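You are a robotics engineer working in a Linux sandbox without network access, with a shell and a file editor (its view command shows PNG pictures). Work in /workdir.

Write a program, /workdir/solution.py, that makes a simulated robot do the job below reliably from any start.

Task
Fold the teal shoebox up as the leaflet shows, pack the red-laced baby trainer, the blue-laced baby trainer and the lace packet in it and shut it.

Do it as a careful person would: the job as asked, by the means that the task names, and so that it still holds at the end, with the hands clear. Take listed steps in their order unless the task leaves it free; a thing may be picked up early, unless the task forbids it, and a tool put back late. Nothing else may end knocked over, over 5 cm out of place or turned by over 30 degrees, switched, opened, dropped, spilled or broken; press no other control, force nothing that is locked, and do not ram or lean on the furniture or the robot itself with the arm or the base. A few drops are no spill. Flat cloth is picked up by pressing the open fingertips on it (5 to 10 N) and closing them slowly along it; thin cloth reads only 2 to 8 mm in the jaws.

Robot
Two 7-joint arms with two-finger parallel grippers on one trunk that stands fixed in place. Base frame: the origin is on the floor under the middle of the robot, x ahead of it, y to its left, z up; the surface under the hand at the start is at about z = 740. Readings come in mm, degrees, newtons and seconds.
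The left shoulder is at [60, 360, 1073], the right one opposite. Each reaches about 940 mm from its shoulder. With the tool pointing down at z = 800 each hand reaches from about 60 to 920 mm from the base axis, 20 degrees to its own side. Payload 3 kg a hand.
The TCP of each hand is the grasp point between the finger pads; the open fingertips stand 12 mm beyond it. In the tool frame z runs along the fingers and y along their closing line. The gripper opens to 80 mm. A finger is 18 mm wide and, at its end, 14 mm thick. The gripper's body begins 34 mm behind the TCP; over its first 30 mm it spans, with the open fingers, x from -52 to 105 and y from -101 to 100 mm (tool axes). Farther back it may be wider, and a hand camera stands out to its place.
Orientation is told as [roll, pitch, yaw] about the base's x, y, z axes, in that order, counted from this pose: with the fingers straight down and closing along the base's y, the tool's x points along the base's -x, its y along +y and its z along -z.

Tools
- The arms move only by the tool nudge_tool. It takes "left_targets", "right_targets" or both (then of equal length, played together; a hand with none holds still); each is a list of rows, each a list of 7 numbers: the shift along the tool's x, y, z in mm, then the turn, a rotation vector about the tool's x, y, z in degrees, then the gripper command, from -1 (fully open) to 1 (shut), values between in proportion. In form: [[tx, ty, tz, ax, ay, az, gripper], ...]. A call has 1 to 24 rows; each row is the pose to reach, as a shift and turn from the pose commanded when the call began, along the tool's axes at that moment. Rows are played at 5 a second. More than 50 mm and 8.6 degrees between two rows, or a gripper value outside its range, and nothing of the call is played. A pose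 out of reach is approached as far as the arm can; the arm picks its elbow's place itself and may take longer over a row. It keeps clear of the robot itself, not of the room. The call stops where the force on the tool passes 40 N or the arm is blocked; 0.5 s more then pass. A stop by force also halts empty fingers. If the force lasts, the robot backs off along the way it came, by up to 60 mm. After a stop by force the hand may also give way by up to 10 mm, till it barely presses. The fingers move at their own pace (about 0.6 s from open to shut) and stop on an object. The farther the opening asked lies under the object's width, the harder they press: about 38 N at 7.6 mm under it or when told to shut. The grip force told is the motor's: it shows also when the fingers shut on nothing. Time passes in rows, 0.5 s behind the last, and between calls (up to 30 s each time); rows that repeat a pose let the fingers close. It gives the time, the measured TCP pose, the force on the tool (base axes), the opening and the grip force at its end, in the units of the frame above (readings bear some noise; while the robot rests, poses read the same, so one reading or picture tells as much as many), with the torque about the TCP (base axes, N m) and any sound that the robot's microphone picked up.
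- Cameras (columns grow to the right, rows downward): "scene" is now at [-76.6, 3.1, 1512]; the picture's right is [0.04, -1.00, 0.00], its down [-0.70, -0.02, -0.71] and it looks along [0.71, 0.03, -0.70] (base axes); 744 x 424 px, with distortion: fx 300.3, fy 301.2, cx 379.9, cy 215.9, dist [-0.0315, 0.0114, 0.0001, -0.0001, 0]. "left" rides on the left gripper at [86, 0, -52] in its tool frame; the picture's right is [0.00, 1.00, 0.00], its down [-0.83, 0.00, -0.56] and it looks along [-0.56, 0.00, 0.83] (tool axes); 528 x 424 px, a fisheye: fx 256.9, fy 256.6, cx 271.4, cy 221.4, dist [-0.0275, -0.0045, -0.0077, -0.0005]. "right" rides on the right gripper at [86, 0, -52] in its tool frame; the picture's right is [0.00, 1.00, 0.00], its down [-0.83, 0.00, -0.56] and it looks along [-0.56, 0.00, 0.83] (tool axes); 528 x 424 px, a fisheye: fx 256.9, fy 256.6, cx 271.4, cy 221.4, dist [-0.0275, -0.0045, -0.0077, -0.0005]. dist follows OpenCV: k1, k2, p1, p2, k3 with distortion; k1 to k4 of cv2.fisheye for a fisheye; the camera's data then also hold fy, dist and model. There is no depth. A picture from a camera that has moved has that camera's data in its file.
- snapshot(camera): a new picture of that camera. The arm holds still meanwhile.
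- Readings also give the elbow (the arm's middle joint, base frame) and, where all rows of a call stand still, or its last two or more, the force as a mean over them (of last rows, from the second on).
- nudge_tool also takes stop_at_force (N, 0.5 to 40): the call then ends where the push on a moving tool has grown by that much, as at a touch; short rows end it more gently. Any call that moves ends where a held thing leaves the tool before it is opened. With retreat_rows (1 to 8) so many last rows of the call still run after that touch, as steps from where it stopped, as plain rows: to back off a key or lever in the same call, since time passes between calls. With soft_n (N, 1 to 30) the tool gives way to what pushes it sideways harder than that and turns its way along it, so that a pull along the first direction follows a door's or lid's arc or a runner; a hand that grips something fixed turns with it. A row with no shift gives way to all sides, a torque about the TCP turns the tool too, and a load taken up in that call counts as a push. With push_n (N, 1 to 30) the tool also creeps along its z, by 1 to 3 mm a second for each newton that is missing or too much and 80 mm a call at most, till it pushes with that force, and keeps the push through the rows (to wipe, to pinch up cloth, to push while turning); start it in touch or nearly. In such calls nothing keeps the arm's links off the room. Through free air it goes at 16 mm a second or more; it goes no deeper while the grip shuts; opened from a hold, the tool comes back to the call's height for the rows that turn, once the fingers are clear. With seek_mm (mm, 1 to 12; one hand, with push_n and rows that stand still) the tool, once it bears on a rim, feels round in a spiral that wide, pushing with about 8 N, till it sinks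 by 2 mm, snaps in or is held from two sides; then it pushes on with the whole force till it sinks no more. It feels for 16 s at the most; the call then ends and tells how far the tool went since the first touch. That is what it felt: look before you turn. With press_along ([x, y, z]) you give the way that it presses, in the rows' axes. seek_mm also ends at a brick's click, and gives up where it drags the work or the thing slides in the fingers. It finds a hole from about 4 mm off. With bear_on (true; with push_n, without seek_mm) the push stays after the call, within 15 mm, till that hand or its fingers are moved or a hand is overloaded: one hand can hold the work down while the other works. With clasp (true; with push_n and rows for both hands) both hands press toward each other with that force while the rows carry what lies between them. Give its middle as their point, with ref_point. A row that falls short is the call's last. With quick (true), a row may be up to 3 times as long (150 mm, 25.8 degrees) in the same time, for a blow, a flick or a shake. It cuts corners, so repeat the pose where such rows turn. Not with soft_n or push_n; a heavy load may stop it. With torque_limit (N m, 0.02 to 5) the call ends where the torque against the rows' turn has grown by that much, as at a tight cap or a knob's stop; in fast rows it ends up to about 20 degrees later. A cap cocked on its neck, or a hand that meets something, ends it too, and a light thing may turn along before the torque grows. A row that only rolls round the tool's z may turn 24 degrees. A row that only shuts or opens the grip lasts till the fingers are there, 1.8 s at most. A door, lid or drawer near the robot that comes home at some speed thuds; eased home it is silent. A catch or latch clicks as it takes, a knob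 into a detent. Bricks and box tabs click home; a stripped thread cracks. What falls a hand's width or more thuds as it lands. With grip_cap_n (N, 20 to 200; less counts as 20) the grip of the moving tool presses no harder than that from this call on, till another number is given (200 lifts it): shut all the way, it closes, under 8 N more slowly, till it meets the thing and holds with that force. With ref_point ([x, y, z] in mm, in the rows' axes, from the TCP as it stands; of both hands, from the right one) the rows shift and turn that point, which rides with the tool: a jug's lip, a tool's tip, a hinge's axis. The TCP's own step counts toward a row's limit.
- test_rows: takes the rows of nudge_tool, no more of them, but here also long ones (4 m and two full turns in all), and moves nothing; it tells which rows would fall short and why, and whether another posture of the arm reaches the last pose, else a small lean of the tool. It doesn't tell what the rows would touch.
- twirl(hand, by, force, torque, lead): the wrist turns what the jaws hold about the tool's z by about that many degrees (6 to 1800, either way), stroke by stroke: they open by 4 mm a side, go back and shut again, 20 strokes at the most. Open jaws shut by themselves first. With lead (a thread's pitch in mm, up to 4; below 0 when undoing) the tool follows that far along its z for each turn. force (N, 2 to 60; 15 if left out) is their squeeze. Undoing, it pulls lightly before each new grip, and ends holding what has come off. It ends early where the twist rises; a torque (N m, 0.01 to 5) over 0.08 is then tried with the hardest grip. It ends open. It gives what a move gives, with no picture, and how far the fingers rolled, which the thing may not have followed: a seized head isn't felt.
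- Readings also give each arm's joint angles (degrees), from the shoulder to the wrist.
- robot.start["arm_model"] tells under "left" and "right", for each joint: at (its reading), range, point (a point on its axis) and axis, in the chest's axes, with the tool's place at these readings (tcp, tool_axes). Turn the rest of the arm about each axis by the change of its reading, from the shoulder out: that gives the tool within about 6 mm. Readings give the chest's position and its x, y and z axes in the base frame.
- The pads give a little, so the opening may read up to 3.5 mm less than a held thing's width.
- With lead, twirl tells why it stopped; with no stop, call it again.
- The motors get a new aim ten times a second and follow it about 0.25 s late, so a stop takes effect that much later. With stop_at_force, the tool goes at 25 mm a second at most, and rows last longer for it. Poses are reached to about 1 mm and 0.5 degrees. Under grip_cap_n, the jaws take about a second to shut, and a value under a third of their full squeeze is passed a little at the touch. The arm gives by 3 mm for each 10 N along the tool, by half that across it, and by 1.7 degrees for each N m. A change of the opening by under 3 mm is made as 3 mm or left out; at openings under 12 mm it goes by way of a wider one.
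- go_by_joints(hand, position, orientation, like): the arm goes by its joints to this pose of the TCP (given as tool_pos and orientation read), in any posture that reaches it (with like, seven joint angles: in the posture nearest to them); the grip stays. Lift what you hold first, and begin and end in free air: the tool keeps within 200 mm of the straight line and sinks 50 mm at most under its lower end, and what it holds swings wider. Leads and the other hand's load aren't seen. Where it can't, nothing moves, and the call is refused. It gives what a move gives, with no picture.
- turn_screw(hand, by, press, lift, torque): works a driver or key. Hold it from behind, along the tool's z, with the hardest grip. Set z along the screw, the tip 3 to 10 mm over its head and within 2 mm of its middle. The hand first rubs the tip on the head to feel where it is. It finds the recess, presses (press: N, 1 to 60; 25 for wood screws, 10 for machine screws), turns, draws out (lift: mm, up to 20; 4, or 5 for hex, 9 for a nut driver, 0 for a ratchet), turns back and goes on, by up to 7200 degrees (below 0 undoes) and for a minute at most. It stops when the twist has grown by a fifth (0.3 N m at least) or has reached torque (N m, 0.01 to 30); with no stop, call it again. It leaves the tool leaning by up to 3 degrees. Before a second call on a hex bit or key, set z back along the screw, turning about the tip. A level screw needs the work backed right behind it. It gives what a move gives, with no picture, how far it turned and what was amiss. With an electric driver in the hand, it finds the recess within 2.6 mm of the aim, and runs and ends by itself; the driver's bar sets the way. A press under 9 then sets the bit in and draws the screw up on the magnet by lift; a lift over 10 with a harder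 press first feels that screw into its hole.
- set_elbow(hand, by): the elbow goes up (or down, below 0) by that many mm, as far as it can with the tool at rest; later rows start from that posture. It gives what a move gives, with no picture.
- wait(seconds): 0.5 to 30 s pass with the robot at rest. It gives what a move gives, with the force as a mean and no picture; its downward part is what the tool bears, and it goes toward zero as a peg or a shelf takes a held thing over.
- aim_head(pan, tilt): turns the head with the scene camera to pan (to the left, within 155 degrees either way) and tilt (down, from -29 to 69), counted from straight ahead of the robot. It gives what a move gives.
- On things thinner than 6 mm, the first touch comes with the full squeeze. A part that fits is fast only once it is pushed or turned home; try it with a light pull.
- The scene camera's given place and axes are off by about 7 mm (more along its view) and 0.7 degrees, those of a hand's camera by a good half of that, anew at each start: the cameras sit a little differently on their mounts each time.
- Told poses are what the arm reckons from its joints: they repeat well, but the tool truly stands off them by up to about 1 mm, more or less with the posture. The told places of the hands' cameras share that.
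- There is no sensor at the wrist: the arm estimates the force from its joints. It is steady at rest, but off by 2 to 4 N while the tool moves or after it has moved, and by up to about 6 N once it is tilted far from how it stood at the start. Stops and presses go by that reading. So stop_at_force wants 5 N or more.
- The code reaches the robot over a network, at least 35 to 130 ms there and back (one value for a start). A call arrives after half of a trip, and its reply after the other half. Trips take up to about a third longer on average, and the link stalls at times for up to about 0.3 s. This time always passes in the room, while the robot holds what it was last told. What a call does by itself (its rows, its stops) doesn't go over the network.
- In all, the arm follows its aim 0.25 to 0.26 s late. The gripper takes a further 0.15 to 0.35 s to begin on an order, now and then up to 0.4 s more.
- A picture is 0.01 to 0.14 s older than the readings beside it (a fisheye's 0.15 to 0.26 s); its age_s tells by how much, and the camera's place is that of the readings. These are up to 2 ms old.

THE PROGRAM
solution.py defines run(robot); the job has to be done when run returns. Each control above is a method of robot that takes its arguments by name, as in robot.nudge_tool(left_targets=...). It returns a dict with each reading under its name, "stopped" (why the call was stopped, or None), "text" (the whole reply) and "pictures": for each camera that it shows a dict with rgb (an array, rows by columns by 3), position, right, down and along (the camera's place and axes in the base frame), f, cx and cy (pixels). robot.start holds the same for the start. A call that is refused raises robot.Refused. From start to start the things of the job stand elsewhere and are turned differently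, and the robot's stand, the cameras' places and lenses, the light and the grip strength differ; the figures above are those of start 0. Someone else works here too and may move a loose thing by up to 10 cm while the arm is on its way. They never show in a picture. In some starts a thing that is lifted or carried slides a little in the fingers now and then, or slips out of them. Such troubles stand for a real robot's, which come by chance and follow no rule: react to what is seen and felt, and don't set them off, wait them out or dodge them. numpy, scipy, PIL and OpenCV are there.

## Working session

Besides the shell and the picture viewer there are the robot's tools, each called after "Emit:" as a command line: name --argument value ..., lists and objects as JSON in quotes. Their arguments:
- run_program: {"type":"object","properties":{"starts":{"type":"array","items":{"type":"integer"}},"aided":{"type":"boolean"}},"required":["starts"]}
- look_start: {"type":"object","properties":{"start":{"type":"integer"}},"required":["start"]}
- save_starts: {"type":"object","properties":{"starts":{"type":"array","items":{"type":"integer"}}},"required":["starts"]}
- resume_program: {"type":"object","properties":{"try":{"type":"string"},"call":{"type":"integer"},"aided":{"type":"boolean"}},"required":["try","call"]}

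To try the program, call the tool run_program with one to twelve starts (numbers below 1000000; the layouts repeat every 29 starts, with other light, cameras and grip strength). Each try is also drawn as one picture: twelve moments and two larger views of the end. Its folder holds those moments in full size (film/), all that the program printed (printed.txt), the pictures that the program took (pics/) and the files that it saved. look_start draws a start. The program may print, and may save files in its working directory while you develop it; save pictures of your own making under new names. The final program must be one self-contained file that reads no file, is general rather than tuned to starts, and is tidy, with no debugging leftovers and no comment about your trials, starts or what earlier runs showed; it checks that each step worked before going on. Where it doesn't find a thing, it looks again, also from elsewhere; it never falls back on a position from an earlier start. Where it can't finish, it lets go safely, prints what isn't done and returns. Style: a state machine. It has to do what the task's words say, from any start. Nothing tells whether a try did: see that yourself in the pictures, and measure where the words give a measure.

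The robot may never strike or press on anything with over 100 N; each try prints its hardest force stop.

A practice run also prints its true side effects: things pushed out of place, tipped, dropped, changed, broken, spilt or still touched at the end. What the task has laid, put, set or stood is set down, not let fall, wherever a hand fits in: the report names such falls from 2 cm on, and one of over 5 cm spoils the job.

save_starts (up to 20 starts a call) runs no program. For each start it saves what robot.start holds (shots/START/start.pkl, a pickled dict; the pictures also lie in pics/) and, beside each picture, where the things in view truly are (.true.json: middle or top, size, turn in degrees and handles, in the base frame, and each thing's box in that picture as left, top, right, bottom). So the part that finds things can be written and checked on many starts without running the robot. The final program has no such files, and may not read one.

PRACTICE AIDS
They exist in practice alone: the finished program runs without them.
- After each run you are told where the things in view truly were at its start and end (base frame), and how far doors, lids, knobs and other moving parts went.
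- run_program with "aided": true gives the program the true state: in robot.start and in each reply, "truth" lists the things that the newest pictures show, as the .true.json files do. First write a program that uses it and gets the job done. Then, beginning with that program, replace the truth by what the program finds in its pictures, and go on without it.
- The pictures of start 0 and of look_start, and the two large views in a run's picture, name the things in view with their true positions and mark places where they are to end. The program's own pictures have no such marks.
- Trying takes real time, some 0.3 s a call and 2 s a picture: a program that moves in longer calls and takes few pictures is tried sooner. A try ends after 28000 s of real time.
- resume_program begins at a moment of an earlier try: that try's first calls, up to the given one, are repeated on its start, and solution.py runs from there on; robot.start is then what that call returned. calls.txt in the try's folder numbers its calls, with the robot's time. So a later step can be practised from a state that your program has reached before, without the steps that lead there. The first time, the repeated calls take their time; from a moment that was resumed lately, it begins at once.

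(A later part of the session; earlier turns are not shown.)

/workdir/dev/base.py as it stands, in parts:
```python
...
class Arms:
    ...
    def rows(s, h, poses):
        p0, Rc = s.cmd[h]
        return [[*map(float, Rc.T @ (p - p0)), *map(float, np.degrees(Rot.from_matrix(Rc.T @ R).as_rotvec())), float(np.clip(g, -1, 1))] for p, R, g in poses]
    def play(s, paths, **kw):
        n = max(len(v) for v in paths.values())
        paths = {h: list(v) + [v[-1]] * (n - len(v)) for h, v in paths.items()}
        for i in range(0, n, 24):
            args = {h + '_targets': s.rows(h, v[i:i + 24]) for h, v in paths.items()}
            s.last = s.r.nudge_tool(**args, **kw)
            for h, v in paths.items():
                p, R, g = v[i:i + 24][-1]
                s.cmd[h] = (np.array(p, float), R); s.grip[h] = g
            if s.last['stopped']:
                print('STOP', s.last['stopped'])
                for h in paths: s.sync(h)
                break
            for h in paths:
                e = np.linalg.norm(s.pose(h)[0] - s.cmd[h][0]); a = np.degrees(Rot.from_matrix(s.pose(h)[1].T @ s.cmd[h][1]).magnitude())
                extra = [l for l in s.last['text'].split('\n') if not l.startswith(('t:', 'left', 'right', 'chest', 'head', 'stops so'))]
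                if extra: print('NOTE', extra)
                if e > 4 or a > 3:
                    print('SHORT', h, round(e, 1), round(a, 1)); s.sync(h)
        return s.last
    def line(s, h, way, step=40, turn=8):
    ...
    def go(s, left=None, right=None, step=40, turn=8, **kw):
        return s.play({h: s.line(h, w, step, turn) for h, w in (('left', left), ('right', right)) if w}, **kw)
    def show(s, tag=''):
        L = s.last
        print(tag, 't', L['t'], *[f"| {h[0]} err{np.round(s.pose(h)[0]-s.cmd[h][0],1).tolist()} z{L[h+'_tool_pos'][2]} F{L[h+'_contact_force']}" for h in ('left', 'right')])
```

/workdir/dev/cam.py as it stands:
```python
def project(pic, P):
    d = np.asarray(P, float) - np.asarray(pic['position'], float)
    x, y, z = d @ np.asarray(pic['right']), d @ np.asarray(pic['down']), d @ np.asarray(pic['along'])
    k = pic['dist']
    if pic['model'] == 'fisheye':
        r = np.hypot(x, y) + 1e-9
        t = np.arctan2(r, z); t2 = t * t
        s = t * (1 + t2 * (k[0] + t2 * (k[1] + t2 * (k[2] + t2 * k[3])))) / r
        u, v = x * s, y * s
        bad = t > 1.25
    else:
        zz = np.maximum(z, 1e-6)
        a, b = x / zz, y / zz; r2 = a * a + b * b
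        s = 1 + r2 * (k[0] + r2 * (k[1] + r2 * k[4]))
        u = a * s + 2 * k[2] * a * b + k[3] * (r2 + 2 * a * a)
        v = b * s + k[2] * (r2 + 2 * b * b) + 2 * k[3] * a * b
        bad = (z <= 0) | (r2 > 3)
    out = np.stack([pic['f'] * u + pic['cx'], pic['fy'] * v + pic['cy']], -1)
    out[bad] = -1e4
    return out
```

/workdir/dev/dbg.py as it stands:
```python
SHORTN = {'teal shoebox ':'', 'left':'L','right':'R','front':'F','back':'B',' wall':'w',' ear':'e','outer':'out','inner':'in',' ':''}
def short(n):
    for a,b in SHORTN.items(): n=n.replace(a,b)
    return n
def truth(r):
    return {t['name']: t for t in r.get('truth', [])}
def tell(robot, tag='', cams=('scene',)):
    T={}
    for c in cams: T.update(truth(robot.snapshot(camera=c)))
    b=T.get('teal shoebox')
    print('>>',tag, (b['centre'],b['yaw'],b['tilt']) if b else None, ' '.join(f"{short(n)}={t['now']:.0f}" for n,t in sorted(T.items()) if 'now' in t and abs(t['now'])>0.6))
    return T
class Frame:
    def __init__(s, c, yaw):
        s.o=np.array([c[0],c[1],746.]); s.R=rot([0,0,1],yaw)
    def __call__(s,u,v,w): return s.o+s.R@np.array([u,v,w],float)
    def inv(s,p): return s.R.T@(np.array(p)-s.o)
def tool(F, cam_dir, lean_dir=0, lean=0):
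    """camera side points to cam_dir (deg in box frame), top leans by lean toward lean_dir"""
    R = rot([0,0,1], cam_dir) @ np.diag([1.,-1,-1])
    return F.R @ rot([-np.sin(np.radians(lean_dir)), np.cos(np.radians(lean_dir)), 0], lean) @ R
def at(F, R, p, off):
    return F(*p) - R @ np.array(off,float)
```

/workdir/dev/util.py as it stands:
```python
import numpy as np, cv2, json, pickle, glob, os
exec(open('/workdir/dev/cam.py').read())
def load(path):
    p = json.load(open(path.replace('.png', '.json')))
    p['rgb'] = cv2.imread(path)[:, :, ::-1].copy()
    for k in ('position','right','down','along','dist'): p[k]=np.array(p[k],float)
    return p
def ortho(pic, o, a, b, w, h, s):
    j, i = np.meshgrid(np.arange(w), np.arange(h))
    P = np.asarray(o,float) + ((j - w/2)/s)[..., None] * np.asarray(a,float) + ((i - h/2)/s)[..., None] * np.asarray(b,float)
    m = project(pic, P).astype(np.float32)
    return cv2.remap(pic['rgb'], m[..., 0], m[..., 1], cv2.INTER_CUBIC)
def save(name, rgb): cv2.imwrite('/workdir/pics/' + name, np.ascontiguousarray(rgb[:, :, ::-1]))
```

Emit:
run_program --starts '[0]' --aided true

```text
start 0: the program ran to its end; ended at 14 s after 21 calls; force stops 0; side effects: baby box is still touched; picture: runs/006_start0/film.png
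truly, at the start (base frame, mm): teal shoebox middle [587.0, 45.0, 747.0], turned -89.0 degrees; red-laced baby trainer middle [775.0, 321.0, 766.0], turned -49.0 degrees; teal shoebox inside top [591.0, 45.0, 748.0], turned -89.0 degrees; blue-laced baby trainer middle [774.0, -246.0, 766.0], turned 23.0 degrees; lace packet middle [658.0, -275.0, 755.0], turned 89.0 degrees; teal shoebox right inner wall middle [590.0, -130.0, 747.0], turned to -0.0 degrees (shut 90.0, open 0.0); teal shoebox left back ear middle [669.0, 155.0, 747.0], turned to 0.0 degrees (shut 90.0, open 0.0); teal shoebox left wall top middle [585.0, 191.0, 747.0], turned to -0.0 degrees (shut 90.0, open 0.0); teal shoebox left inner wall middle [585.0, 221.0, 747.0], turned to -0.0 degrees (shut 90.0, open 0.0); teal shoebox left outer wall middle [586.0, 160.0, 747.0], turned to 0.0 degrees (shut 90.0, open 0.0); teal shoebox right wall top middle [590.0, -100.0, 747.0], turned to -0.0 degrees (shut 90.0, open 0.0); teal shoebox right front ear middle [506.0, -64.0, 747.0], turned to -0.0 degrees (shut 90.0, open 0.0); teal shoebox left lid wing middle [755.0, 147.0, 747.0], turned to 0.0 degrees (shut 90.0, open 0.0); teal shoebox right outer wall middle [589.0, -69.0, 747.0], turned to 0.0 degrees (shut 90.0, open 0.0); teal shoebox left front ear middle [503.0, 152.0, 747.0], turned to -0.0 degrees (shut 90.0, open 0.0); teal shoebox back wall middle [672.0, 47.0, 747.0], turned to -0.0 degrees (shut 90.0, open 0.0)
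truly, at the end (base frame, mm): teal shoebox middle [594.0, 45.0, 747.0], turned -86.0 degrees; red-laced baby trainer middle [775.0, 321.0, 766.0], turned -49.0 degrees; teal shoebox inside top [597.0, 46.0, 748.0], turned -86.0 degrees; blue-laced baby trainer middle [774.0, -246.0, 766.0], turned 23.0 degrees; lace packet middle [658.0, -275.0, 755.0], turned 89.0 degrees; teal shoebox left outer wall middle [585.0, 160.0, 747.0], turned to 0.0 degrees (shut 90.0, open 0.0); teal shoebox right front ear middle [518.0, -68.0, 747.0], turned to 0.0 degrees (shut 90.0, open 0.0); teal shoebox front wall middle [510.0, 40.0, 747.0], turned to 0.1 degrees (shut 90.0, open 0.0); teal shoebox left wall top middle [583.0, 190.0, 747.0], turned to -0.0 degrees (shut 90.0, open 0.0); packing kit board middle [662.0, 47.0, 743.0], turned -89.0 degrees; teal shoebox left front ear middle [503.0, 147.0, 747.0], turned to 0.0 degrees (shut 90.0, open 0.0); teal shoebox left back ear middle [669.0, 159.0, 747.0], turned to 0.0 degrees (shut 90.0, open 0.0); teal shoebox back wall middle [678.0, 51.0, 747.0], turned to 0.0 degrees (shut 90.0, open 0.0); teal shoebox left inner wall middle [581.0, 221.0, 747.0], turned to -0.0 degrees (shut 90.0, open 0.0); teal shoebox right outer wall middle [602.0, -69.0, 747.0], turned to 0.0 degrees (shut 90.0, open 0.0); teal shoebox right wall top middle [604.0, -100.0, 747.0], turned to 0.0 degrees (shut 90.0, open 0.0)
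truly, parts that move: teal shoebox right inner wall turns from 90 (shut) to 0 (open) degrees: -0 at the start, -0 to -0 on the way, -0 at the end; teal shoebox left back ear turns from 90 (shut) to 0 (open) degrees: 0 at the start, 0 to 0 on the way, 0 at the end; teal shoebox left wall top turns from 90 (shut) to 0 (open) degrees: -0 at the start, -0 to -0 on the way, -0 at the end; teal shoebox left inner wall turns from 90 (shut) to 0 (open) degrees: -0 at the start, -0 to -0 on the way, -0 at the end; teal shoebox left outer wall turns from 90 (shut) to 0 (open) degrees: 0 at the start, 0 to 0 on the way, 0 at the end; teal shoebox right wall top turns from 90 (shut) to 0 (open) degrees: -0 at the start, -0 to -0 on the way, 0 at the end; teal shoebox right front ear turns from 90 (shut) to 0 (open) degrees: -0 at the start, -0 to -0 on the way, 0 at the end; teal shoebox left lid wing turns from 90 (shut) to 0 (open) degrees: 0 at the start, 0 to 0 on the way, 0 at the end
SHORT left 6.0 0.2
down t 5.0 | l err[0.0, 0.0, 0.0] z762.3 F[-4.1, 0.8, 15.2] | r err[0.3, 0.3, 1.5] z758.5 F[0.8, 0.1, 3.4]
[0.13, 0.19, 0.18]
v-113 t 5.7 | l err[0.0, 0.0, 0.0] z762.3 F[-3.8, 0.8, 15.2] | r err[-0.8, 0.6, 1.5] z758.5 F[-1.7, 0.7, 5.4]
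>> pushed ([588.0, 45.0, 747.0], -89.0, 0) 
v-111 t 6.6 | l err[0.2, 0.0, 0.0] z762.3 F[-3.1, 0.7, 13.9] | r err[-0.8, 0.4, 1.5] z758.5 F[-3.3, -0.5, 3.6]
>> pushed ([588.0, 45.0, 747.0], -89.0, 0) 
v-109 t 7.4 | l err[1.0, 0.1, 0.1] z762.4 F[-1.1, 0.5, 14.3] | r err[-0.5, 0.4, 1.4] z758.4 F[-3.8, -1.0, 3.7]
>> pushed ([589.0, 46.0, 747.0], -88.0, 0) 
v-107 t 8.3 | l err[1.3, 0.1, 0.1] z762.4 F[0.1, 0.4, 12.5] | r err[-1.6, 0.3, 1.5] z758.5 F[-7.1, -2.7, 7.1]
>> pushed ([590.0, 46.0, 747.0], -88.0, 0) 
v-105 t 9.2 | l err[1.5, 0.0, 0.0] z762.3 F[1.5, -0.5, 12.1] | r err[-1.5, 0.4, 1.6] z758.6 F[-4.4, -0.8, 2.4]
>> pushed ([591.0, 46.0, 747.0], -87.0, 0) 
a5 t 10.4 | l err[2.1, -0.1, -0.1] z762.2 F[1.2, 0.1, 13.6] | r err[0.0, -0.2, -0.7] z762.0 F[-2.7, 0.3, -1.3]
>> 5 ([593.0, 45.0, 747.0], -86.0, 0) Fw=4
a10 t 11.7 | l err[2.1, -0.1, -0.1] z762.2 F[1.4, 0.1, 13.3] | r err[-0.5, -0.4, -0.3] z767.1 F[-2.3, 0.4, -3.2]
>> 10 ([594.0, 45.0, 747.0], -86.0, 0) Fw=9
a25 t 13.9 | l err[2.1, -0.1, -0.1] z762.2 F[1.4, 0.1, 13.3] | r err[-0.1, 0.2, -0.1] z780.7 F[0.7, -2.2, -2.2]
>> 25 ([594.0, 45.0, 747.0], -86.0, 0)
```

```bash
cd /workdir; sed -i 's/if e > 4 or a > 3:/if e > 12 or a > 6:/' dev/base.py; cat > dev/e1.py <<'EOF'
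def run(robot):
    A = Arms(robot)
    b=truth(robot.start)['teal shoebox']; F=Frame(b['centre'],b['yaw'])
    RL=tool(F,90,90,20); offL=(9,0,12)
    RR=tool(F,-90); offR=(-9,0,12); U=35
    A.go(left=[([600,250,1000],tool(F,180))])
    A.go(left=[(at(F,RL,(U,45,100),offL),RL,1),(at(F,RL,(U,45,8),offL),)], right=[([450,-250,950],),(at(F,RR,(U,-119,100),offR),RR,1),(at(F,RR,(U,-119,6),offR),)])
    A.go(left=[(at(F,RL,(U,45,-4),offL),)],right=[(at(F,RR,(U,-119,-1),offR),)],step=3); A.show(f'down'); print(A.last['left_joint angles'],A.last['right_joint angles'])
    A.go(right=[(at(F,RR,(U,-110,-1),offR),)],step=2); A.show('pushed')
    T=tell(robot,'pushed',('left','scene'))
    rad=54
    for a0,a1 in ((0,50),):
        A.go(right=[(at(F,RR,(U,-56-(rad-a*.1)*np.cos(np.radians(a)),(rad-a*.1)*np.sin(np.radians(a))),offR),) for a in np.arange(a0,a1+1,2.5)]); A.show(f'a{a1}')
        tell(robot,a1,('right',))
    A.go(right=[(at(F,RR,(U,-130,38),offR),)],step=5); tell(robot,'released',('right',))
    robot.wait(seconds=10); tell(robot,'released+10',('right',))
    for v in (-70,-57,-50,-40):
        A.go(right=[(at(F,RR,(U,-130,8),offR),),(at(F,RR,(U,-90,8),offR),),(at(F,RR,(U,-80,25),offR),),(at(F,RR,(U,v,25),offR),)],step=8); A.show(v); tell(robot,f'pushed {v}',('right',))
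        A.go(right=[(at(F,RR,(U,-130,25),offR),)],step=8); tell(robot,'released',('right',))
    robot.wait(seconds=20); tell(robot,'released+20',('right',))
EOF
cat dev/base.py dev/dbg.py dev/e1.py > solution.py
```

```text
(no output)
```

Emit:
run_program --starts '[0]' --aided true

```text
start 0: the program ran to its end; ended at 59 s after 30 calls; force stops 0; side effects: baby box is still touched; picture: runs/007_start0/film.png
truly, at the start (base frame, mm): teal shoebox middle [587.0, 45.0, 747.0], turned -89.0 degrees; red-laced baby trainer middle [775.0, 321.0, 766.0], turned -49.0 degrees; teal shoebox inside top [591.0, 45.0, 748.0], turned -89.0 degrees; blue-laced baby trainer middle [774.0, -246.0, 766.0], turned 23.0 degrees; lace packet middle [658.0, -275.0, 755.0], turned 89.0 degrees; teal shoebox right inner wall middle [590.0, -130.0, 747.0], turned to -0.0 degrees (shut 90.0, open 0.0); teal shoebox left back ear middle [669.0, 155.0, 747.0], turned to 0.0 degrees (shut 90.0, open 0.0); teal shoebox left wall top middle [585.0, 191.0, 747.0], turned to -0.0 degrees (shut 90.0, open 0.0); teal shoebox left inner wall middle [585.0, 221.0, 747.0], turned to -0.0 degrees (shut 90.0, open 0.0); teal shoebox left outer wall middle [586.0, 160.0, 747.0], turned to 0.0 degrees (shut 90.0, open 0.0); teal shoebox right wall top middle [590.0, -100.0, 747.0], turned to -0.0 degrees (shut 90.0, open 0.0); teal shoebox right front ear middle [506.0, -64.0, 747.0], turned to -0.0 degrees (shut 90.0, open 0.0); teal shoebox left lid wing middle [755.0, 147.0, 747.0], turned to 0.0 degrees (shut 90.0, open 0.0); teal shoebox right outer wall middle [589.0, -69.0, 747.0], turned to 0.0 degrees (shut 90.0, open 0.0); teal shoebox left front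 ear middle [503.0, 152.0, 747.0], turned to -0.0 degrees (shut 90.0, open 0.0); teal shoebox back wall middle [672.0, 47.0, 747.0], turned to -0.0 degrees (shut 90.0, open 0.0)
truly, at the end (base frame, mm): teal shoebox middle [589.0, 45.0, 747.0], turned -89.0 degrees; red-laced baby trainer middle [775.0, 321.0, 766.0], turned -49.0 degrees; teal shoebox inside top [593.0, 45.0, 748.0], turned -89.0 degrees; blue-laced baby trainer middle [774.0, -246.0, 766.0], turned 23.0 degrees; lace packet middle [658.0, -276.0, 755.0], turned 89.0 degrees; packing kit board middle [662.0, 47.0, 743.0], turned -89.0 degrees; teal shoebox back wall middle [674.0, 46.0, 747.0], turned to 0.0 degrees (shut 90.0, open 0.0); teal shoebox front wall middle [505.0, 43.0, 747.0], turned to 0.2 degrees (shut 90.0, open 0.0); teal shoebox right back ear middle [674.0, -62.0, 747.0], turned to 0.0 degrees (shut 90.0, open 0.0); teal shoebox right outer wall middle [591.0, -70.0, 747.0], turned to 0.0 degrees (shut 90.0, open 0.0); teal shoebox right front ear middle [508.0, -65.0, 747.0], turned to 0.0 degrees (shut 90.0, open 0.0); teal shoebox right wall top middle [592.0, -101.0, 747.0], turned to -0.0 degrees (shut 90.0, open 0.0); teal shoebox lid middle [757.0, 47.0, 747.0], turned to -0.0 degrees (shut 90.0, open 0.0); teal shoebox right lid wing middle [761.0, -51.0, 747.0], turned to 0.0 degrees (shut 90.0, open 0.0); teal shoebox right inner wall middle [592.0, -131.0, 747.0], turned to -0.0 degrees (shut 90.0, open 0.0); teal shoebox left back ear middle [670.0, 154.0, 747.0], turned to 0.0 degrees (shut 90.0, open 0.0)
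truly, parts that move: teal shoebox right inner wall turns from 90 (shut) to 0 (open) degrees: -0 at the start, -0 to -0 on the way, -0 at the end; teal shoebox left back ear turns from 90 (shut) to 0 (open) degrees: 0 at the start, 0 to 0 on the way, 0 at the end; teal shoebox left wall top turns from 90 (shut) to 0 (open) degrees: -0 at the start, -0 to -0 on the way, -0 at the end; teal shoebox left inner wall turns from 90 (shut) to 0 (open) degrees: -0 at the start, -0 to -0 on the way, -0 at the end; teal shoebox left outer wall turns from 90 (shut) to 0 (open) degrees: 0 at the start, 0 to 0 on the way, 0 at the end; teal shoebox right wall top turns from 90 (shut) to 0 (open) degrees: -0 at the start, -0 to -0 on the way, -0 at the end; teal shoebox right front ear turns from 90 (shut) to 0 (open) degrees: -0 at the start, -0 to -0 on the way, 0 at the end; teal shoebox left lid wing turns from 90 (shut) to 0 (open) degrees: 0 at the start, 0 to 0 on the way, 0 at the end
down t 7.9 | l err[1.0, -0.2, 5.8] z762.2 F[-5.1, 3.4, 15.5] | r err[-0.2, 0.0, 1.5] z758.5 F[1.4, -2.4, 3.0]
[12.5, 58.3, 22.5, 77.2, -10.3, 65.0, -145.2] [28.9, 33.6, 11.8, 125.7, -17.5, 22.1, 54.1]
pushed t 9.5 | l err[1.5, -0.4, 5.8] z762.2 F[-3.8, 2.2, 13.7] | r err[-0.7, 1.0, 1.6] z758.6 F[-3.5, -2.2, 3.0]
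>> pushed ([589.0, 45.0, 747.0], -89.0, 0) 
SHORT right 36.9 0.1
a50 t 11.5 | l err[2.1, -0.4, 6.0] z762.4 F[-3.3, 1.8, 13.7] | r err[0.0, 0.0, 0.0] z765.5 F[1.2, -1.4, -2.3]
>> 50 ([589.0, 45.0, 747.0], -89.0, 0) 
>> released ([589.0, 45.0, 747.0], -89.0, 0) 
>> released+10 ([589.0, 45.0, 747.0], -89.0, 0) 
SHORT right 42.2 0.0
-70 t 26.6 | l err[2.2, -0.4, 6.0] z762.4 F[-3.0, 1.6, 13.6] | r err[0.0, 0.0, 0.0] z766.1 F[-1.5, -2.3, -0.7]
>> pushed -70 ([589.0, 45.0, 747.0], -89.0, 0) 
>> released ([589.0, 45.0, 747.0], -89.0, 0) 
SHORT right 54.8 0.0
-57 t 30.1 | l err[2.2, -0.5, 6.0] z762.4 F[-2.9, 1.5, 13.5] | r err[0.0, 0.0, 0.0] z766.1 F[-0.5, 0.4, -2.7]
>> pushed -57 ([589.0, 45.0, 747.0], -89.0, 0) 
>> released ([589.0, 45.0, 747.0], -89.0, 0) 
SHORT right 60.4 0.0
-50 t 33.7 | l err[2.2, -0.5, 6.0] z762.4 F[-2.9, 1.4, 13.6] | r err[0.0, 0.0, 0.0] z766.1 F[-0.3, -1.1, -1.9]
>> pushed -50 ([589.0, 45.0, 747.0], -89.0, 0) 
>> released ([589.0, 45.0, 747.0], -89.0, 0) 
SHORT right 70.9 0.0
-40 t 37.2 | l err[2.2, -0.5, 6.0] z762.4 F[-2.7, 1.8, 13.5] | r err[0.0, 0.0, 0.0] z765.9 F[-0.4, 0.9, -1.3]
>> pushed -40 ([589.0, 45.0, 747.0], -89.0, 0) 
>> released ([589.0, 45.0, 747.0], -89.0, 0) 
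>> released+20 ([589.0, 45.0, 747.0], -89.0, 0)
```

```bash
cd /workdir; python3 -c "
import cv2,glob,numpy as np
fs=sorted(glob.glob('runs/007_start0/film/*.png')); print(fs)
im=cv2.imread(fs[-1]); print(im.shape)
cv2.imwrite('pics/z.png',im)"
```

```text
['runs/007_start0/film/00_0s.png', 'runs/007_start0/film/01_7s.png', 'runs/007_start0/film/02_7s.png', 'runs/007_start0/film/03_10s.png', 'runs/007_start0/film/04_24s.png', 'runs/007_start0/film/05_24s.png', 'runs/007_start0/film/06_30s.png', 'runs/007_start0/film/07_30s.png', 'runs/007_start0/film/08_35s.png', 'runs/007_start0/film/09_59s.png', 'runs/007_start0/film/10_59s.png', 'runs/007_start0/film/11_59s.png']
(400, 640, 3)
```

View /workdir/pics/z.png

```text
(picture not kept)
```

```bash
cd /workdir; cat > dev/e1.py <<'EOF'
def run(robot):
    A = Arms(robot)
    b=truth(robot.start)['teal shoebox']; F=Frame(b['centre'],b['yaw'])
    RL=tool(F,180,180,20); offL=(9,0,12)
    RR=tool(F,-90); offR=(-9,0,12); U=60
    A.go(left=[(at(F,RL,(-40,0,100),offL),RL,-1),(at(F,RL,(-40,0,8),offL),)], right=[(at(F,RR,(U,-119,100),offR),RR,1),(at(F,RR,(U,-119,6),offR),)])
    A.go(left=[(at(F,RL,(-40,0,-6),offL),)],right=[(at(F,RR,(U,-119,-1),offR),)],step=3); A.show(f'down')
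    A.go(right=[(at(F,RR,(U,-110,-1),offR),)],step=2); A.show('pushed')
    rad=54
    path=A.line('right',[(at(F,RR,(U,-56-(rad-a*.15)*np.cos(np.radians(a)),(rad-a*.15)*np.sin(np.radians(a))),offR),) for a in np.arange(0,51,2.5)])
    print(robot.test_rows(right_targets=A.rows('right',path))['text'])
    A.play({'right':path}); A.show('a50')
    tell(robot,50,('right',))
    A.go(right=[(at(F,RR,(U,-130,38),offR),)],step=5); tell(robot,'released',('right',))
    robot.wait(seconds=10); tell(robot,'released+10',('right',))
    for v in (-70,-57,-50,-40):
        A.go(right=[(at(F,RR,(U,-130,4),offR),),(at(F,RR,(U,-100,4),offR),),(at(F,RR,(U,-80,25),offR),),(at(F,RR,(U,v,25),offR),)],step=8); A.show(v); tell(robot,f'pushed {v}',('right',))
        A.go(right=[(at(F,RR,(U,-130,25),offR),)],step=8); tell(robot,'released',('right',))
    robot.wait(seconds=20); tell(robot,'released+20',('right',))
    A.go(right=[(at(F,RR,(U,-130,120),offR),)]); 
    RR=tool(F,0)
    A.go(right=[(at(F,RR,(215,0,120),offR),RR),(at(F,RR,(215,0,6),offR),)]); 
    A.go(right=[(at(F,RR,(215,0,-1),offR),),(at(F,RR,(200,0,-1),offR),)],step=3);A.show('side pushed'); 
    tell(robot,'side',('right',))
    rad=114
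    for a0,a1 in ((0,10),(10,30)):
        A.go(right=[(at(F,RR,(86+(rad-a*.3)*np.cos(np.radians(a)),0,(rad-a*.3)*np.sin(np.radians(a))),offR),) for a in np.arange(a0,a1+1,1.25)]); A.show(a1);tell(robot,'side',('right','scene'))
EOF
cat dev/base.py dev/dbg.py dev/e1.py > solution.py
```

```text
(no output)
```

Emit:
run_program --starts '[0]' --aided true

```text
start 0: the program crashed; ended at 74 s after 32 calls; force stops 0; side effects: baby box is still touched; picture: runs/008_start0/film.png
truly, at the start (base frame, mm): teal shoebox middle [587.0, 45.0, 747.0], turned -89.0 degrees; red-laced baby trainer middle [775.0, 321.0, 766.0], turned -49.0 degrees; teal shoebox inside top [591.0, 45.0, 748.0], turned -89.0 degrees; blue-laced baby trainer middle [774.0, -246.0, 766.0], turned 23.0 degrees; lace packet middle [658.0, -275.0, 755.0], turned 89.0 degrees; teal shoebox right inner wall middle [590.0, -130.0, 747.0], turned to -0.0 degrees (shut 90.0, open 0.0); teal shoebox left back ear middle [669.0, 155.0, 747.0], turned to 0.0 degrees (shut 90.0, open 0.0); teal shoebox left wall top middle [585.0, 191.0, 747.0], turned to -0.0 degrees (shut 90.0, open 0.0); teal shoebox left inner wall middle [585.0, 221.0, 747.0], turned to -0.0 degrees (shut 90.0, open 0.0); teal shoebox left outer wall middle [586.0, 160.0, 747.0], turned to 0.0 degrees (shut 90.0, open 0.0); teal shoebox right wall top middle [590.0, -100.0, 747.0], turned to -0.0 degrees (shut 90.0, open 0.0); teal shoebox right front ear middle [506.0, -64.0, 747.0], turned to -0.0 degrees (shut 90.0, open 0.0); teal shoebox left lid wing middle [755.0, 147.0, 747.0], turned to 0.0 degrees (shut 90.0, open 0.0); teal shoebox right outer wall middle [589.0, -69.0, 747.0], turned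 to 0.0 degrees (shut 90.0, open 0.0); teal shoebox left front ear middle [503.0, 152.0, 747.0], turned to -0.0 degrees (shut 90.0, open 0.0); teal shoebox back wall middle [672.0, 47.0, 747.0], turned to -0.0 degrees (shut 90.0, open 0.0)
truly, at the end (base frame, mm): teal shoebox middle [591.0, 46.0, 747.0], turned -89.0 degrees; red-laced baby trainer middle [774.0, 321.0, 766.0], turned -49.0 degrees; teal shoebox inside top [595.0, 46.0, 748.0], turned -89.0 degrees; blue-laced baby trainer middle [774.0, -246.0, 766.0], turned 23.0 degrees; lace packet middle [658.0, -276.0, 755.0], turned 89.0 degrees; teal shoebox left outer wall middle [589.0, 161.0, 747.0], turned to 0.0 degrees (shut 90.0, open 0.0); packing kit board middle [662.0, 46.0, 743.0], turned -89.0 degrees; teal shoebox front wall middle [507.0, 44.0, 747.0], turned to 0.9 degrees (shut 90.0, open 0.0); teal shoebox back wall middle [676.0, 48.0, 747.0], turned to -0.0 degrees (shut 90.0, open 0.0); teal shoebox right front ear middle [511.0, -64.0, 747.0], turned to 0.0 degrees (shut 90.0, open 0.0); teal shoebox left wall top middle [588.0, 191.0, 747.0], turned to -0.0 degrees (shut 90.0, open 0.0); teal shoebox left front ear middle [506.0, 152.0, 747.0], turned to 0.0 degrees (shut 90.0, open 0.0); teal shoebox left back ear middle [672.0, 156.0, 747.0], turned to 0.0 degrees (shut 90.0, open 0.0); teal shoebox left inner wall middle [588.0, 222.0, 747.0], turned to -0.0 degrees (shut 90.0, open 0.0); teal shoebox right outer wall middle [594.0, -68.0, 747.0], turned to 0.0 degrees (shut 90.0, open 0.0); teal shoebox right back ear middle [677.0, -60.0, 747.0], turned to 0.0 degrees (shut 90.0, open 0.0)
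truly, parts that move: teal shoebox right inner wall turns from 90 (shut) to 0 (open) degrees: -0 at the start, -0 to -0 on the way, -0 at the end; teal shoebox left back ear turns from 90 (shut) to 0 (open) degrees: 0 at the start, 0 to 0 on the way, 0 at the end; teal shoebox left wall top turns from 90 (shut) to 0 (open) degrees: -0 at the start, -0 to -0 on the way, -0 at the end; teal shoebox left inner wall turns from 90 (shut) to 0 (open) degrees: -0 at the start, -0 to -0 on the way, -0 at the end; teal shoebox left outer wall turns from 90 (shut) to 0 (open) degrees: 0 at the start, 0 to 0 on the way, 0 at the end; teal shoebox right wall top turns from 90 (shut) to 0 (open) degrees: -0 at the start, -0 to -0 on the way, -0 at the end; teal shoebox right front ear turns from 90 (shut) to 0 (open) degrees: -0 at the start, -0 to -0 on the way, 0 at the end; teal shoebox left lid wing turns from 90 (shut) to 0 (open) degrees: 0 at the start, 0 to 0 on the way, 0 at the end
r[0.3, 0.2, 1.7] z758.7 F[2.1, -0.1, 3.1]
pushed t 6.7 | l err[1.1, 0.1, 7.7] z762.1 F[-4.7, 0.1, 16.4] | r err[-1.1, 0.4, 1.5] z758.5 F[-3.6, -1.8, 4.2]
every row is in reach
a50 t 11.6 | l err[1.6, 0.2, 7.7] z762.1 F[-5.4, -0.3, 16.6] | r err[0.5, 0.0, 0.3] z793.9 F[-0.1, -1.3, -2.0]
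>> 50 ([589.0, 46.0, 747.0], -89.0, 0) Fw=1
>> released ([589.0, 46.0, 747.0], -89.0, 0) Fw=1
>> released+10 ([589.0, 45.0, 747.0], -89.0, 0) Fw=1
-70 t 28.3 | l err[4.3, 1.3, 7.8] z762.2 F[3.7, -0.2, 14.8] | r err[0.4, 0.2, 0.7] z783.7 F[-0.6, 0.0, -0.3]
>> pushed -70 ([592.0, 46.0, 747.0], -89.0, 0) Fw=1
>> released ([592.0, 46.0, 747.0], -89.0, 0) Fw=1
-57 t 34.1 | l err[4.1, 1.6, 7.8] z762.2 F[4.7, 3.0, 14.7] | r err[0.6, -0.3, -0.3] z782.7 F[-1.4, 0.2, -0.9]
>> pushed -57 ([592.0, 47.0, 747.0], -89.0, 0) Fw=1
>> released ([592.0, 46.0, 747.0], -89.0, 0) Fw=1
-50 t 40.4 | l err[4.0, 1.8, 7.8] z762.2 F[1.8, 3.4, 17.0] | r err[0.2, -0.1, -0.2] z782.8 F[0.6, -0.7, -2.6]
>> pushed -50 ([592.0, 47.0, 747.0], -89.0, 0) Fw=1
>> released ([592.0, 47.0, 747.0], -89.0, 0) Fw=1
-40 t 46.9 | l err[3.9, 1.8, 7.8] z762.2 F[3.0, 5.2, 15.0] | r err[0.3, 0.1, 0.2] z783.2 F[-0.4, -1.8, -1.4]
>> pushed -40 ([592.0, 47.0, 747.0], -89.0, 0) Fw=1
>> released ([592.0, 47.0, 747.0], -89.0, 0) Fw=1
>> released+20 ([591.0, 46.0, 747.0], -89.0, 0) Fw=1
SHORT right 66.0 0.1
SHORT right 218.3 89.0
SHORT right 71.3 0.1
Traceback (most recent call last):
  File "solution.py", line 106, in run
    A.go(right=[(at(F,RR,(215,0,-1),offR),),(at(F,RR,(200,0,-1),offR),)],step=3);A.show('side pushed');
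    ~~~~^^^^^^^^^^^^^^^^^^^^^^^^^^^^^^^^^^^^^^^^^^^^^^^^^^^^^^^^^^^^^^^^^^^^^^^^
  File "solution.py", line 57, in go
    return s.play({h: s.line(h, w, step, turn) for h, w in (('left', left), ('right', right)) if w}, **kw)
           ~~~~~~^^^^^^^^^^^^^^^^^^^^^^^^^^^^^^^^^^^^^^^^^^^^^^^^^^^^^^^^^^^^^^^^^^^^^^^^^^^^^^^^^^^^^^^^^
  File "solution.py", line 28, in play
    s.last = s.r.nudge_tool(**args, **kw)
             ~~~~~~~~~~~~~~^^^^^^^^^^^^^^
Refused: row 1 steps farther than a row can; nothing moved
```

```bash
cd /workdir; cat >> dev/dbg.py <<'EOF'
def ang(robot, cam, *names):
    T=truth(robot.snapshot(camera=cam))
    return [T.get('teal shoebox '+n,{}).get('now') for n in names]
EOF
cat > dev/e1.py <<'EOF'
def run(robot):
    A = Arms(robot)
    def frame():
        b=truth(robot.snapshot(camera='right'))['teal shoebox']; return Frame(b['centre'],b['yaw'])
    b=truth(robot.start)['teal shoebox']; F=Frame(b['centre'],b['yaw'])
    RL=tool(F,90,90,20); offL=(9,0,12)
    RR=tool(F,-90); offR=(-9,0,12); U=-35
    A.go(left=[(at(F,RL,(U,45,100),offL),RL,1),(at(F,RL,(U,45,8),offL),)], right=[(at(F,RR,(U,-119,100),offR),RR,1),(at(F,RR,(U,-119,6),offR),)])
    A.go(left=[(at(F,RL,(U,45,-6),offL),)],right=[(at(F,RR,(U,-119,-1),offR),)],step=3); A.show(f'down')
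    A.go(right=[(at(F,RR,(U,-107,-1),offR),)],step=2); A.show('pushed')
    rad=51
    for a in (2,5,8,12,16,20,25,30,40,50):
        r=rad-a*.1
        A.go(right=[(at(F,RR,(U,-56-r*np.cos(np.radians(a)),57*np.sin(np.radians(a))),offR),)],step=3); A.show(f"{a} {ang(robot,'right','front wall')}")
    A.go(right=[(at(F,RR,(U,-130,38),offR),)],step=5); tell(robot,'released',('right',))
    robot.wait(seconds=10); tell(robot,'released+10',('right',))
EOF
cat dev/base.py dev/dbg.py dev/e1.py > solution.py
```

```text
(no output)
```

Emit:
run_program --starts '[17]' --aided true

```text
start 17: the program ran to its end; ended at 34 s after 27 calls; force stops 0; side effects: baby box is still touched; picture: runs/009_start17/film.png
truly, at the start (base frame, mm): teal shoebox middle [608.0, -87.0, 747.0], turned -3.0 degrees; red-laced baby trainer middle [655.0, 275.0, 766.0], turned -90.0 degrees; teal shoebox inside top [608.0, -83.0, 748.0], turned -3.0 degrees; blue-laced baby trainer middle [664.0, -295.0, 766.0], turned 135.0 degrees; lace packet middle [469.0, -377.0, 755.0], turned -54.0 degrees; teal shoebox left lid wing middle [519.0, 88.0, 747.0], turned to 0.0 degrees (shut 90.0, open 0.0); teal shoebox tuck flap middle [623.0, 161.0, 747.0], turned to 0.0 degrees (shut 90.0, open 0.0); teal shoebox lid middle [618.0, 81.0, 747.0], turned to 0.0 degrees (shut 90.0, open 0.0); teal shoebox left front ear middle [495.0, -163.0, 747.0], turned to -0.0 degrees (shut 90.0, open 0.0); teal shoebox left back ear middle [505.0, 2.0, 747.0], turned to 0.0 degrees (shut 90.0, open 0.0); teal shoebox front wall middle [603.0, -171.0, 747.0], turned to 0.0 degrees (shut 90.0, open 0.0); teal shoebox back wall middle [613.0, -2.0, 747.0], turned to -0.0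 degrees (shut 90.0, open 0.0); packing kit board middle [610.0, -25.0, 743.0], turned -90.0 degrees; teal shoebox right lid wing middle [717.0, 77.0, 747.0], turned to 0.0 degrees (shut 90.0, open 0.0); teal shoebox left outer wall middle [494.0, -80.0, 747.0], turned to 0.0 degrees (shut 90.0, open 0.0); teal shoebox left wall top middle [463.0, -78.0, 747.0], turned to -0.0 degrees (shut 90.0, open 0.0)
truly, at the end (base frame, mm): teal shoebox middle [610.0, -86.0, 747.0], turned -3.0 degrees; red-laced baby trainer middle [655.0, 274.0, 766.0], turned -90.0 degrees; teal shoebox inside top [610.0, -82.0, 748.0], turned -3.0 degrees; blue-laced baby trainer middle [664.0, -295.0, 766.0], turned 135.0 degrees; lace packet middle [469.0, -377.0, 755.0], turned -54.0 degrees; packing kit board middle [610.0, -25.0, 743.0], turned -90.0 degrees; teal shoebox back wall middle [615.0, -2.0, 747.0], turned to 0.0 degrees (shut 90.0, open 0.0); teal shoebox front wall middle [605.0, -170.0, 747.0], turned to 0.7 degrees (shut 90.0, open 0.0); teal shoebox left back ear middle [507.0, 3.0, 747.0], turned to 0.1 degrees (shut 90.0, open 0.0); teal shoebox left outer wall middle [496.0, -79.0, 747.0], turned to 0.0 degrees (shut 90.0, open 0.0); teal shoebox left front ear middle [497.0, -163.0, 747.0], turned to 0.0 degrees (shut 90.0, open 0.0); teal shoebox left wall top middle [465.0, -78.0, 747.0], turned to -0.0 degrees (shut 90.0, open 0.0); teal shoebox lid middle [619.0, 82.0, 747.0], turned to -0.0 degrees (shut 90.0, open 0.0); teal shoebox left lid wing middle [521.0, 89.0, 747.0], turned to 0.0 degrees (shut 90.0, open 0.0); teal shoebox left inner wall middle [434.0, -76.0, 747.0], turned to -0.0 degrees (shut 90.0, open 0.0); teal shoebox right back ear middle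 [722.0, -9.0, 747.0], turned to 0.0 degrees (shut 90.0, open 0.0)
truly, parts that move: teal shoebox left lid wing turns from 90 (shut) to 0 (open) degrees: 0 at the start, 0 to 0 on the way, 0 at the end; teal shoebox tuck flap turns from 90 (shut) to 0 (open) degrees: 0 at the start, 0 to 0 on the way, 0 at the end; teal shoebox lid turns from 90 (shut) to 0 (open) degrees: 0 at the start, 0 to 0 on the way, -0 at the end; teal shoebox left front ear turns from 90 (shut) to 0 (open) degrees: -0 at the start, -0 to -0 on the way, 0 at the end; teal shoebox left back ear turns from 90 (shut) to 0 (open) degrees: 0 at the start, 0 to 0.1 on the way, 0.1 at the end; teal shoebox front wall turns from 90 (shut) to 0 (open) degrees: 0 at the start, 0 to 4.1 on the way, 0.7 at the end; teal shoebox back wall turns from 90 (shut) to 0 (open) degrees: -0 at the start, -0 to -0 on the way, 0 at the end; teal shoebox right lid wing turns from 90 (shut) to 0 (open) degrees: 0 at the start, 0 to 0 on the way, 0 at the end
down t 5.3 | l err[0.3, -0.5, 7.9] z762.3 F[-5.2, 4.1, 18.8] | r err[-0.0, -0.2, 1.5] z758.5 F[0.7, -0.2, 2.8]
pushed t 7.3 | l err[1.0, 0.2, 7.9] z762.3 F[-4.1, 4.6, 17.3] | r err[-0.4, -4.0, 1.6] z758.6 F[-0.4, -12.2, 3.6]
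2 [1.3] t 8.2 | l err[1.0, 0.2, 7.8] z762.2 F[-4.8, 5.0, 18.0] | r err[-0.4, -3.9, -0.3] z759.7 F[0.4, -10.9, -0.6]
5 [4.1] t 9.5 | l err[1.0, 0.3, 7.8] z762.2 F[-4.3, 4.7, 17.0] | r err[-0.4, -4.1, -0.5] z762.5 F[0.8, -11.1, -1.2]
8 [0.8] t 10.7 | l err[1.1, 0.3, 7.8] z762.2 F[-3.9, 4.1, 17.5] | r err[-0.1, 0.3, 0.3] z766.2 F[0.3, -1.1, -1.2]
12 [0.8] t 11.9 | l err[1.2, 0.3, 7.8] z762.2 F[-4.0, 4.4, 17.8] | r err[-0.8, -0.6, 0.6] z770.5 F[0.7, -1.5, -1.7]
16 [0.8] t 13.1 | l err[1.2, 0.3, 7.8] z762.2 F[-3.6, 4.1, 17.2] | r err[-0.6, -0.3, 0.4] z774.1 F[-0.4, -1.2, -1.4]
20 [0.8] t 14.4 | l err[1.2, 0.2, 7.8] z762.2 F[-3.4, 4.2, 17.0] | r err[-0.9, -0.3, 0.6] z778.1 F[-0.1, -0.7, -0.7]
25 [0.8] t 15.6 | l err[1.3, 0.2, 7.8] z762.2 F[-3.7, 4.1, 17.2] | r err[-0.6, -0.0, 0.2] z782.3 F[0.3, -0.7, -1.0]
30 [0.8] t 16.9 | l err[1.3, 0.2, 7.8] z762.2 F[-3.0, 3.3, 16.8] | r err[-0.5, -0.1, 0.7] z787.2 F[-0.5, -1.1, -0.5]
40 [0.8] t 18.5 | l err[1.3, 0.1, 7.8] z762.2 F[-3.6, 3.8, 17.8] | r err[-0.2, -0.3, 0.4] z795.0 F[-0.4, 0.4, -0.5]
50 [0.7] t 20.1 | l err[1.3, 0.1, 7.8] z762.2 F[-3.4, 3.6, 17.7] | r err[-0.7, 0.2, 0.6] z802.3 F[-0.1, -0.4, -0.9]
>> released ([610.0, -86.0, 747.0], -3.0, 0) Fw=1
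>> released+10 ([610.0, -86.0, 747.0], -3.0, 0) Fw=1
```

```bash
cd /workdir; python3 -c "
exec(open('dev/util.py').read())
for s in range(29):
    th={}
    for c in ['scene','left','right']:
        for t in json.load(open(f'shots/{s}/pics/000_{c}.true.json'))['things']: th[t['name']]=t
    if 'packing kit board' in th: t=th['packing kit board']; print(s,t['centre'],t['size'],t['yaw'],t['foot_top_z'])
ims=[]
for s in (0,3,7,22):
    p=load(f'shots/{s}/pics/000_scene.png')
    im=ortho(p,[700,0,746],[0,-1,0],[-1,0,0],840,560,0.7)
    for x in range(300,1101,100):
        r=int(280-(x-700)*.7); cv2.line(im,(0,r),(12,r),(255,255,0)); cv2.putText(im,str(x),(14,r+4),0,.4,(255,255,0))
    for y in range(-500,501,100):
        c=int(420-y*.7); cv2.line(im,(c,548),(c,560),(255,255,0)); cv2.putText(im,str(y),(c-12,545),0,.4,(255,255,0))
    ims.append(im)
save('z.png',np.vstack([np.hstack(ims[:2]),np.hstack(ims[2:])]))
"
```

```text
3 [664.0, 4.0, 743.0] [880.0, 440.0, 6.0] -90.0 [740.0, 746.0]
6 [659.0, 14.0, 743.0] [880.0, 440.0, 6.0] -91.0 [740.0, 746.0]
7 [618.0, -28.0, 743.0] [880.0, 440.0, 6.0] -90.0 [740.0, 746.0]
8 [616.0, 43.0, 743.0] [880.0, 440.0, 6.0] -90.0 [740.0, 746.0]
9 [655.0, -11.0, 743.0] [880.0, 440.0, 6.0] -90.0 [740.0, 746.0]
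10 [612.0, -49.0, 743.0] [880.0, 440.0, 6.0] -89.0 [740.0, 746.0]
11 [663.0, 29.0, 743.0] [880.0, 440.0, 6.0] -89.0 [740.0, 746.0]
16 [667.0, -11.0, 743.0] [880.0, 440.0, 6.0] -90.0 [740.0, 746.0]
17 [610.0, -25.0, 743.0] [880.0, 440.0, 6.0] -90.0 [740.0, 746.0]
18 [608.0, 1.0, 743.0] [880.0, 440.0, 6.0] -90.0 [740.0, 746.0]
25 [620.0, -12.0, 743.0] [880.0, 440.0, 6.0] -90.0 [740.0, 746.0]
27 [608.0, 36.0, 743.0] [880.0, 440.0, 6.0] -90.0 [740.0, 746.0]
28 [661.0, 14.0, 743.0] [880.0, 440.0, 6.0] -89.0 [740.0, 746.0]
```

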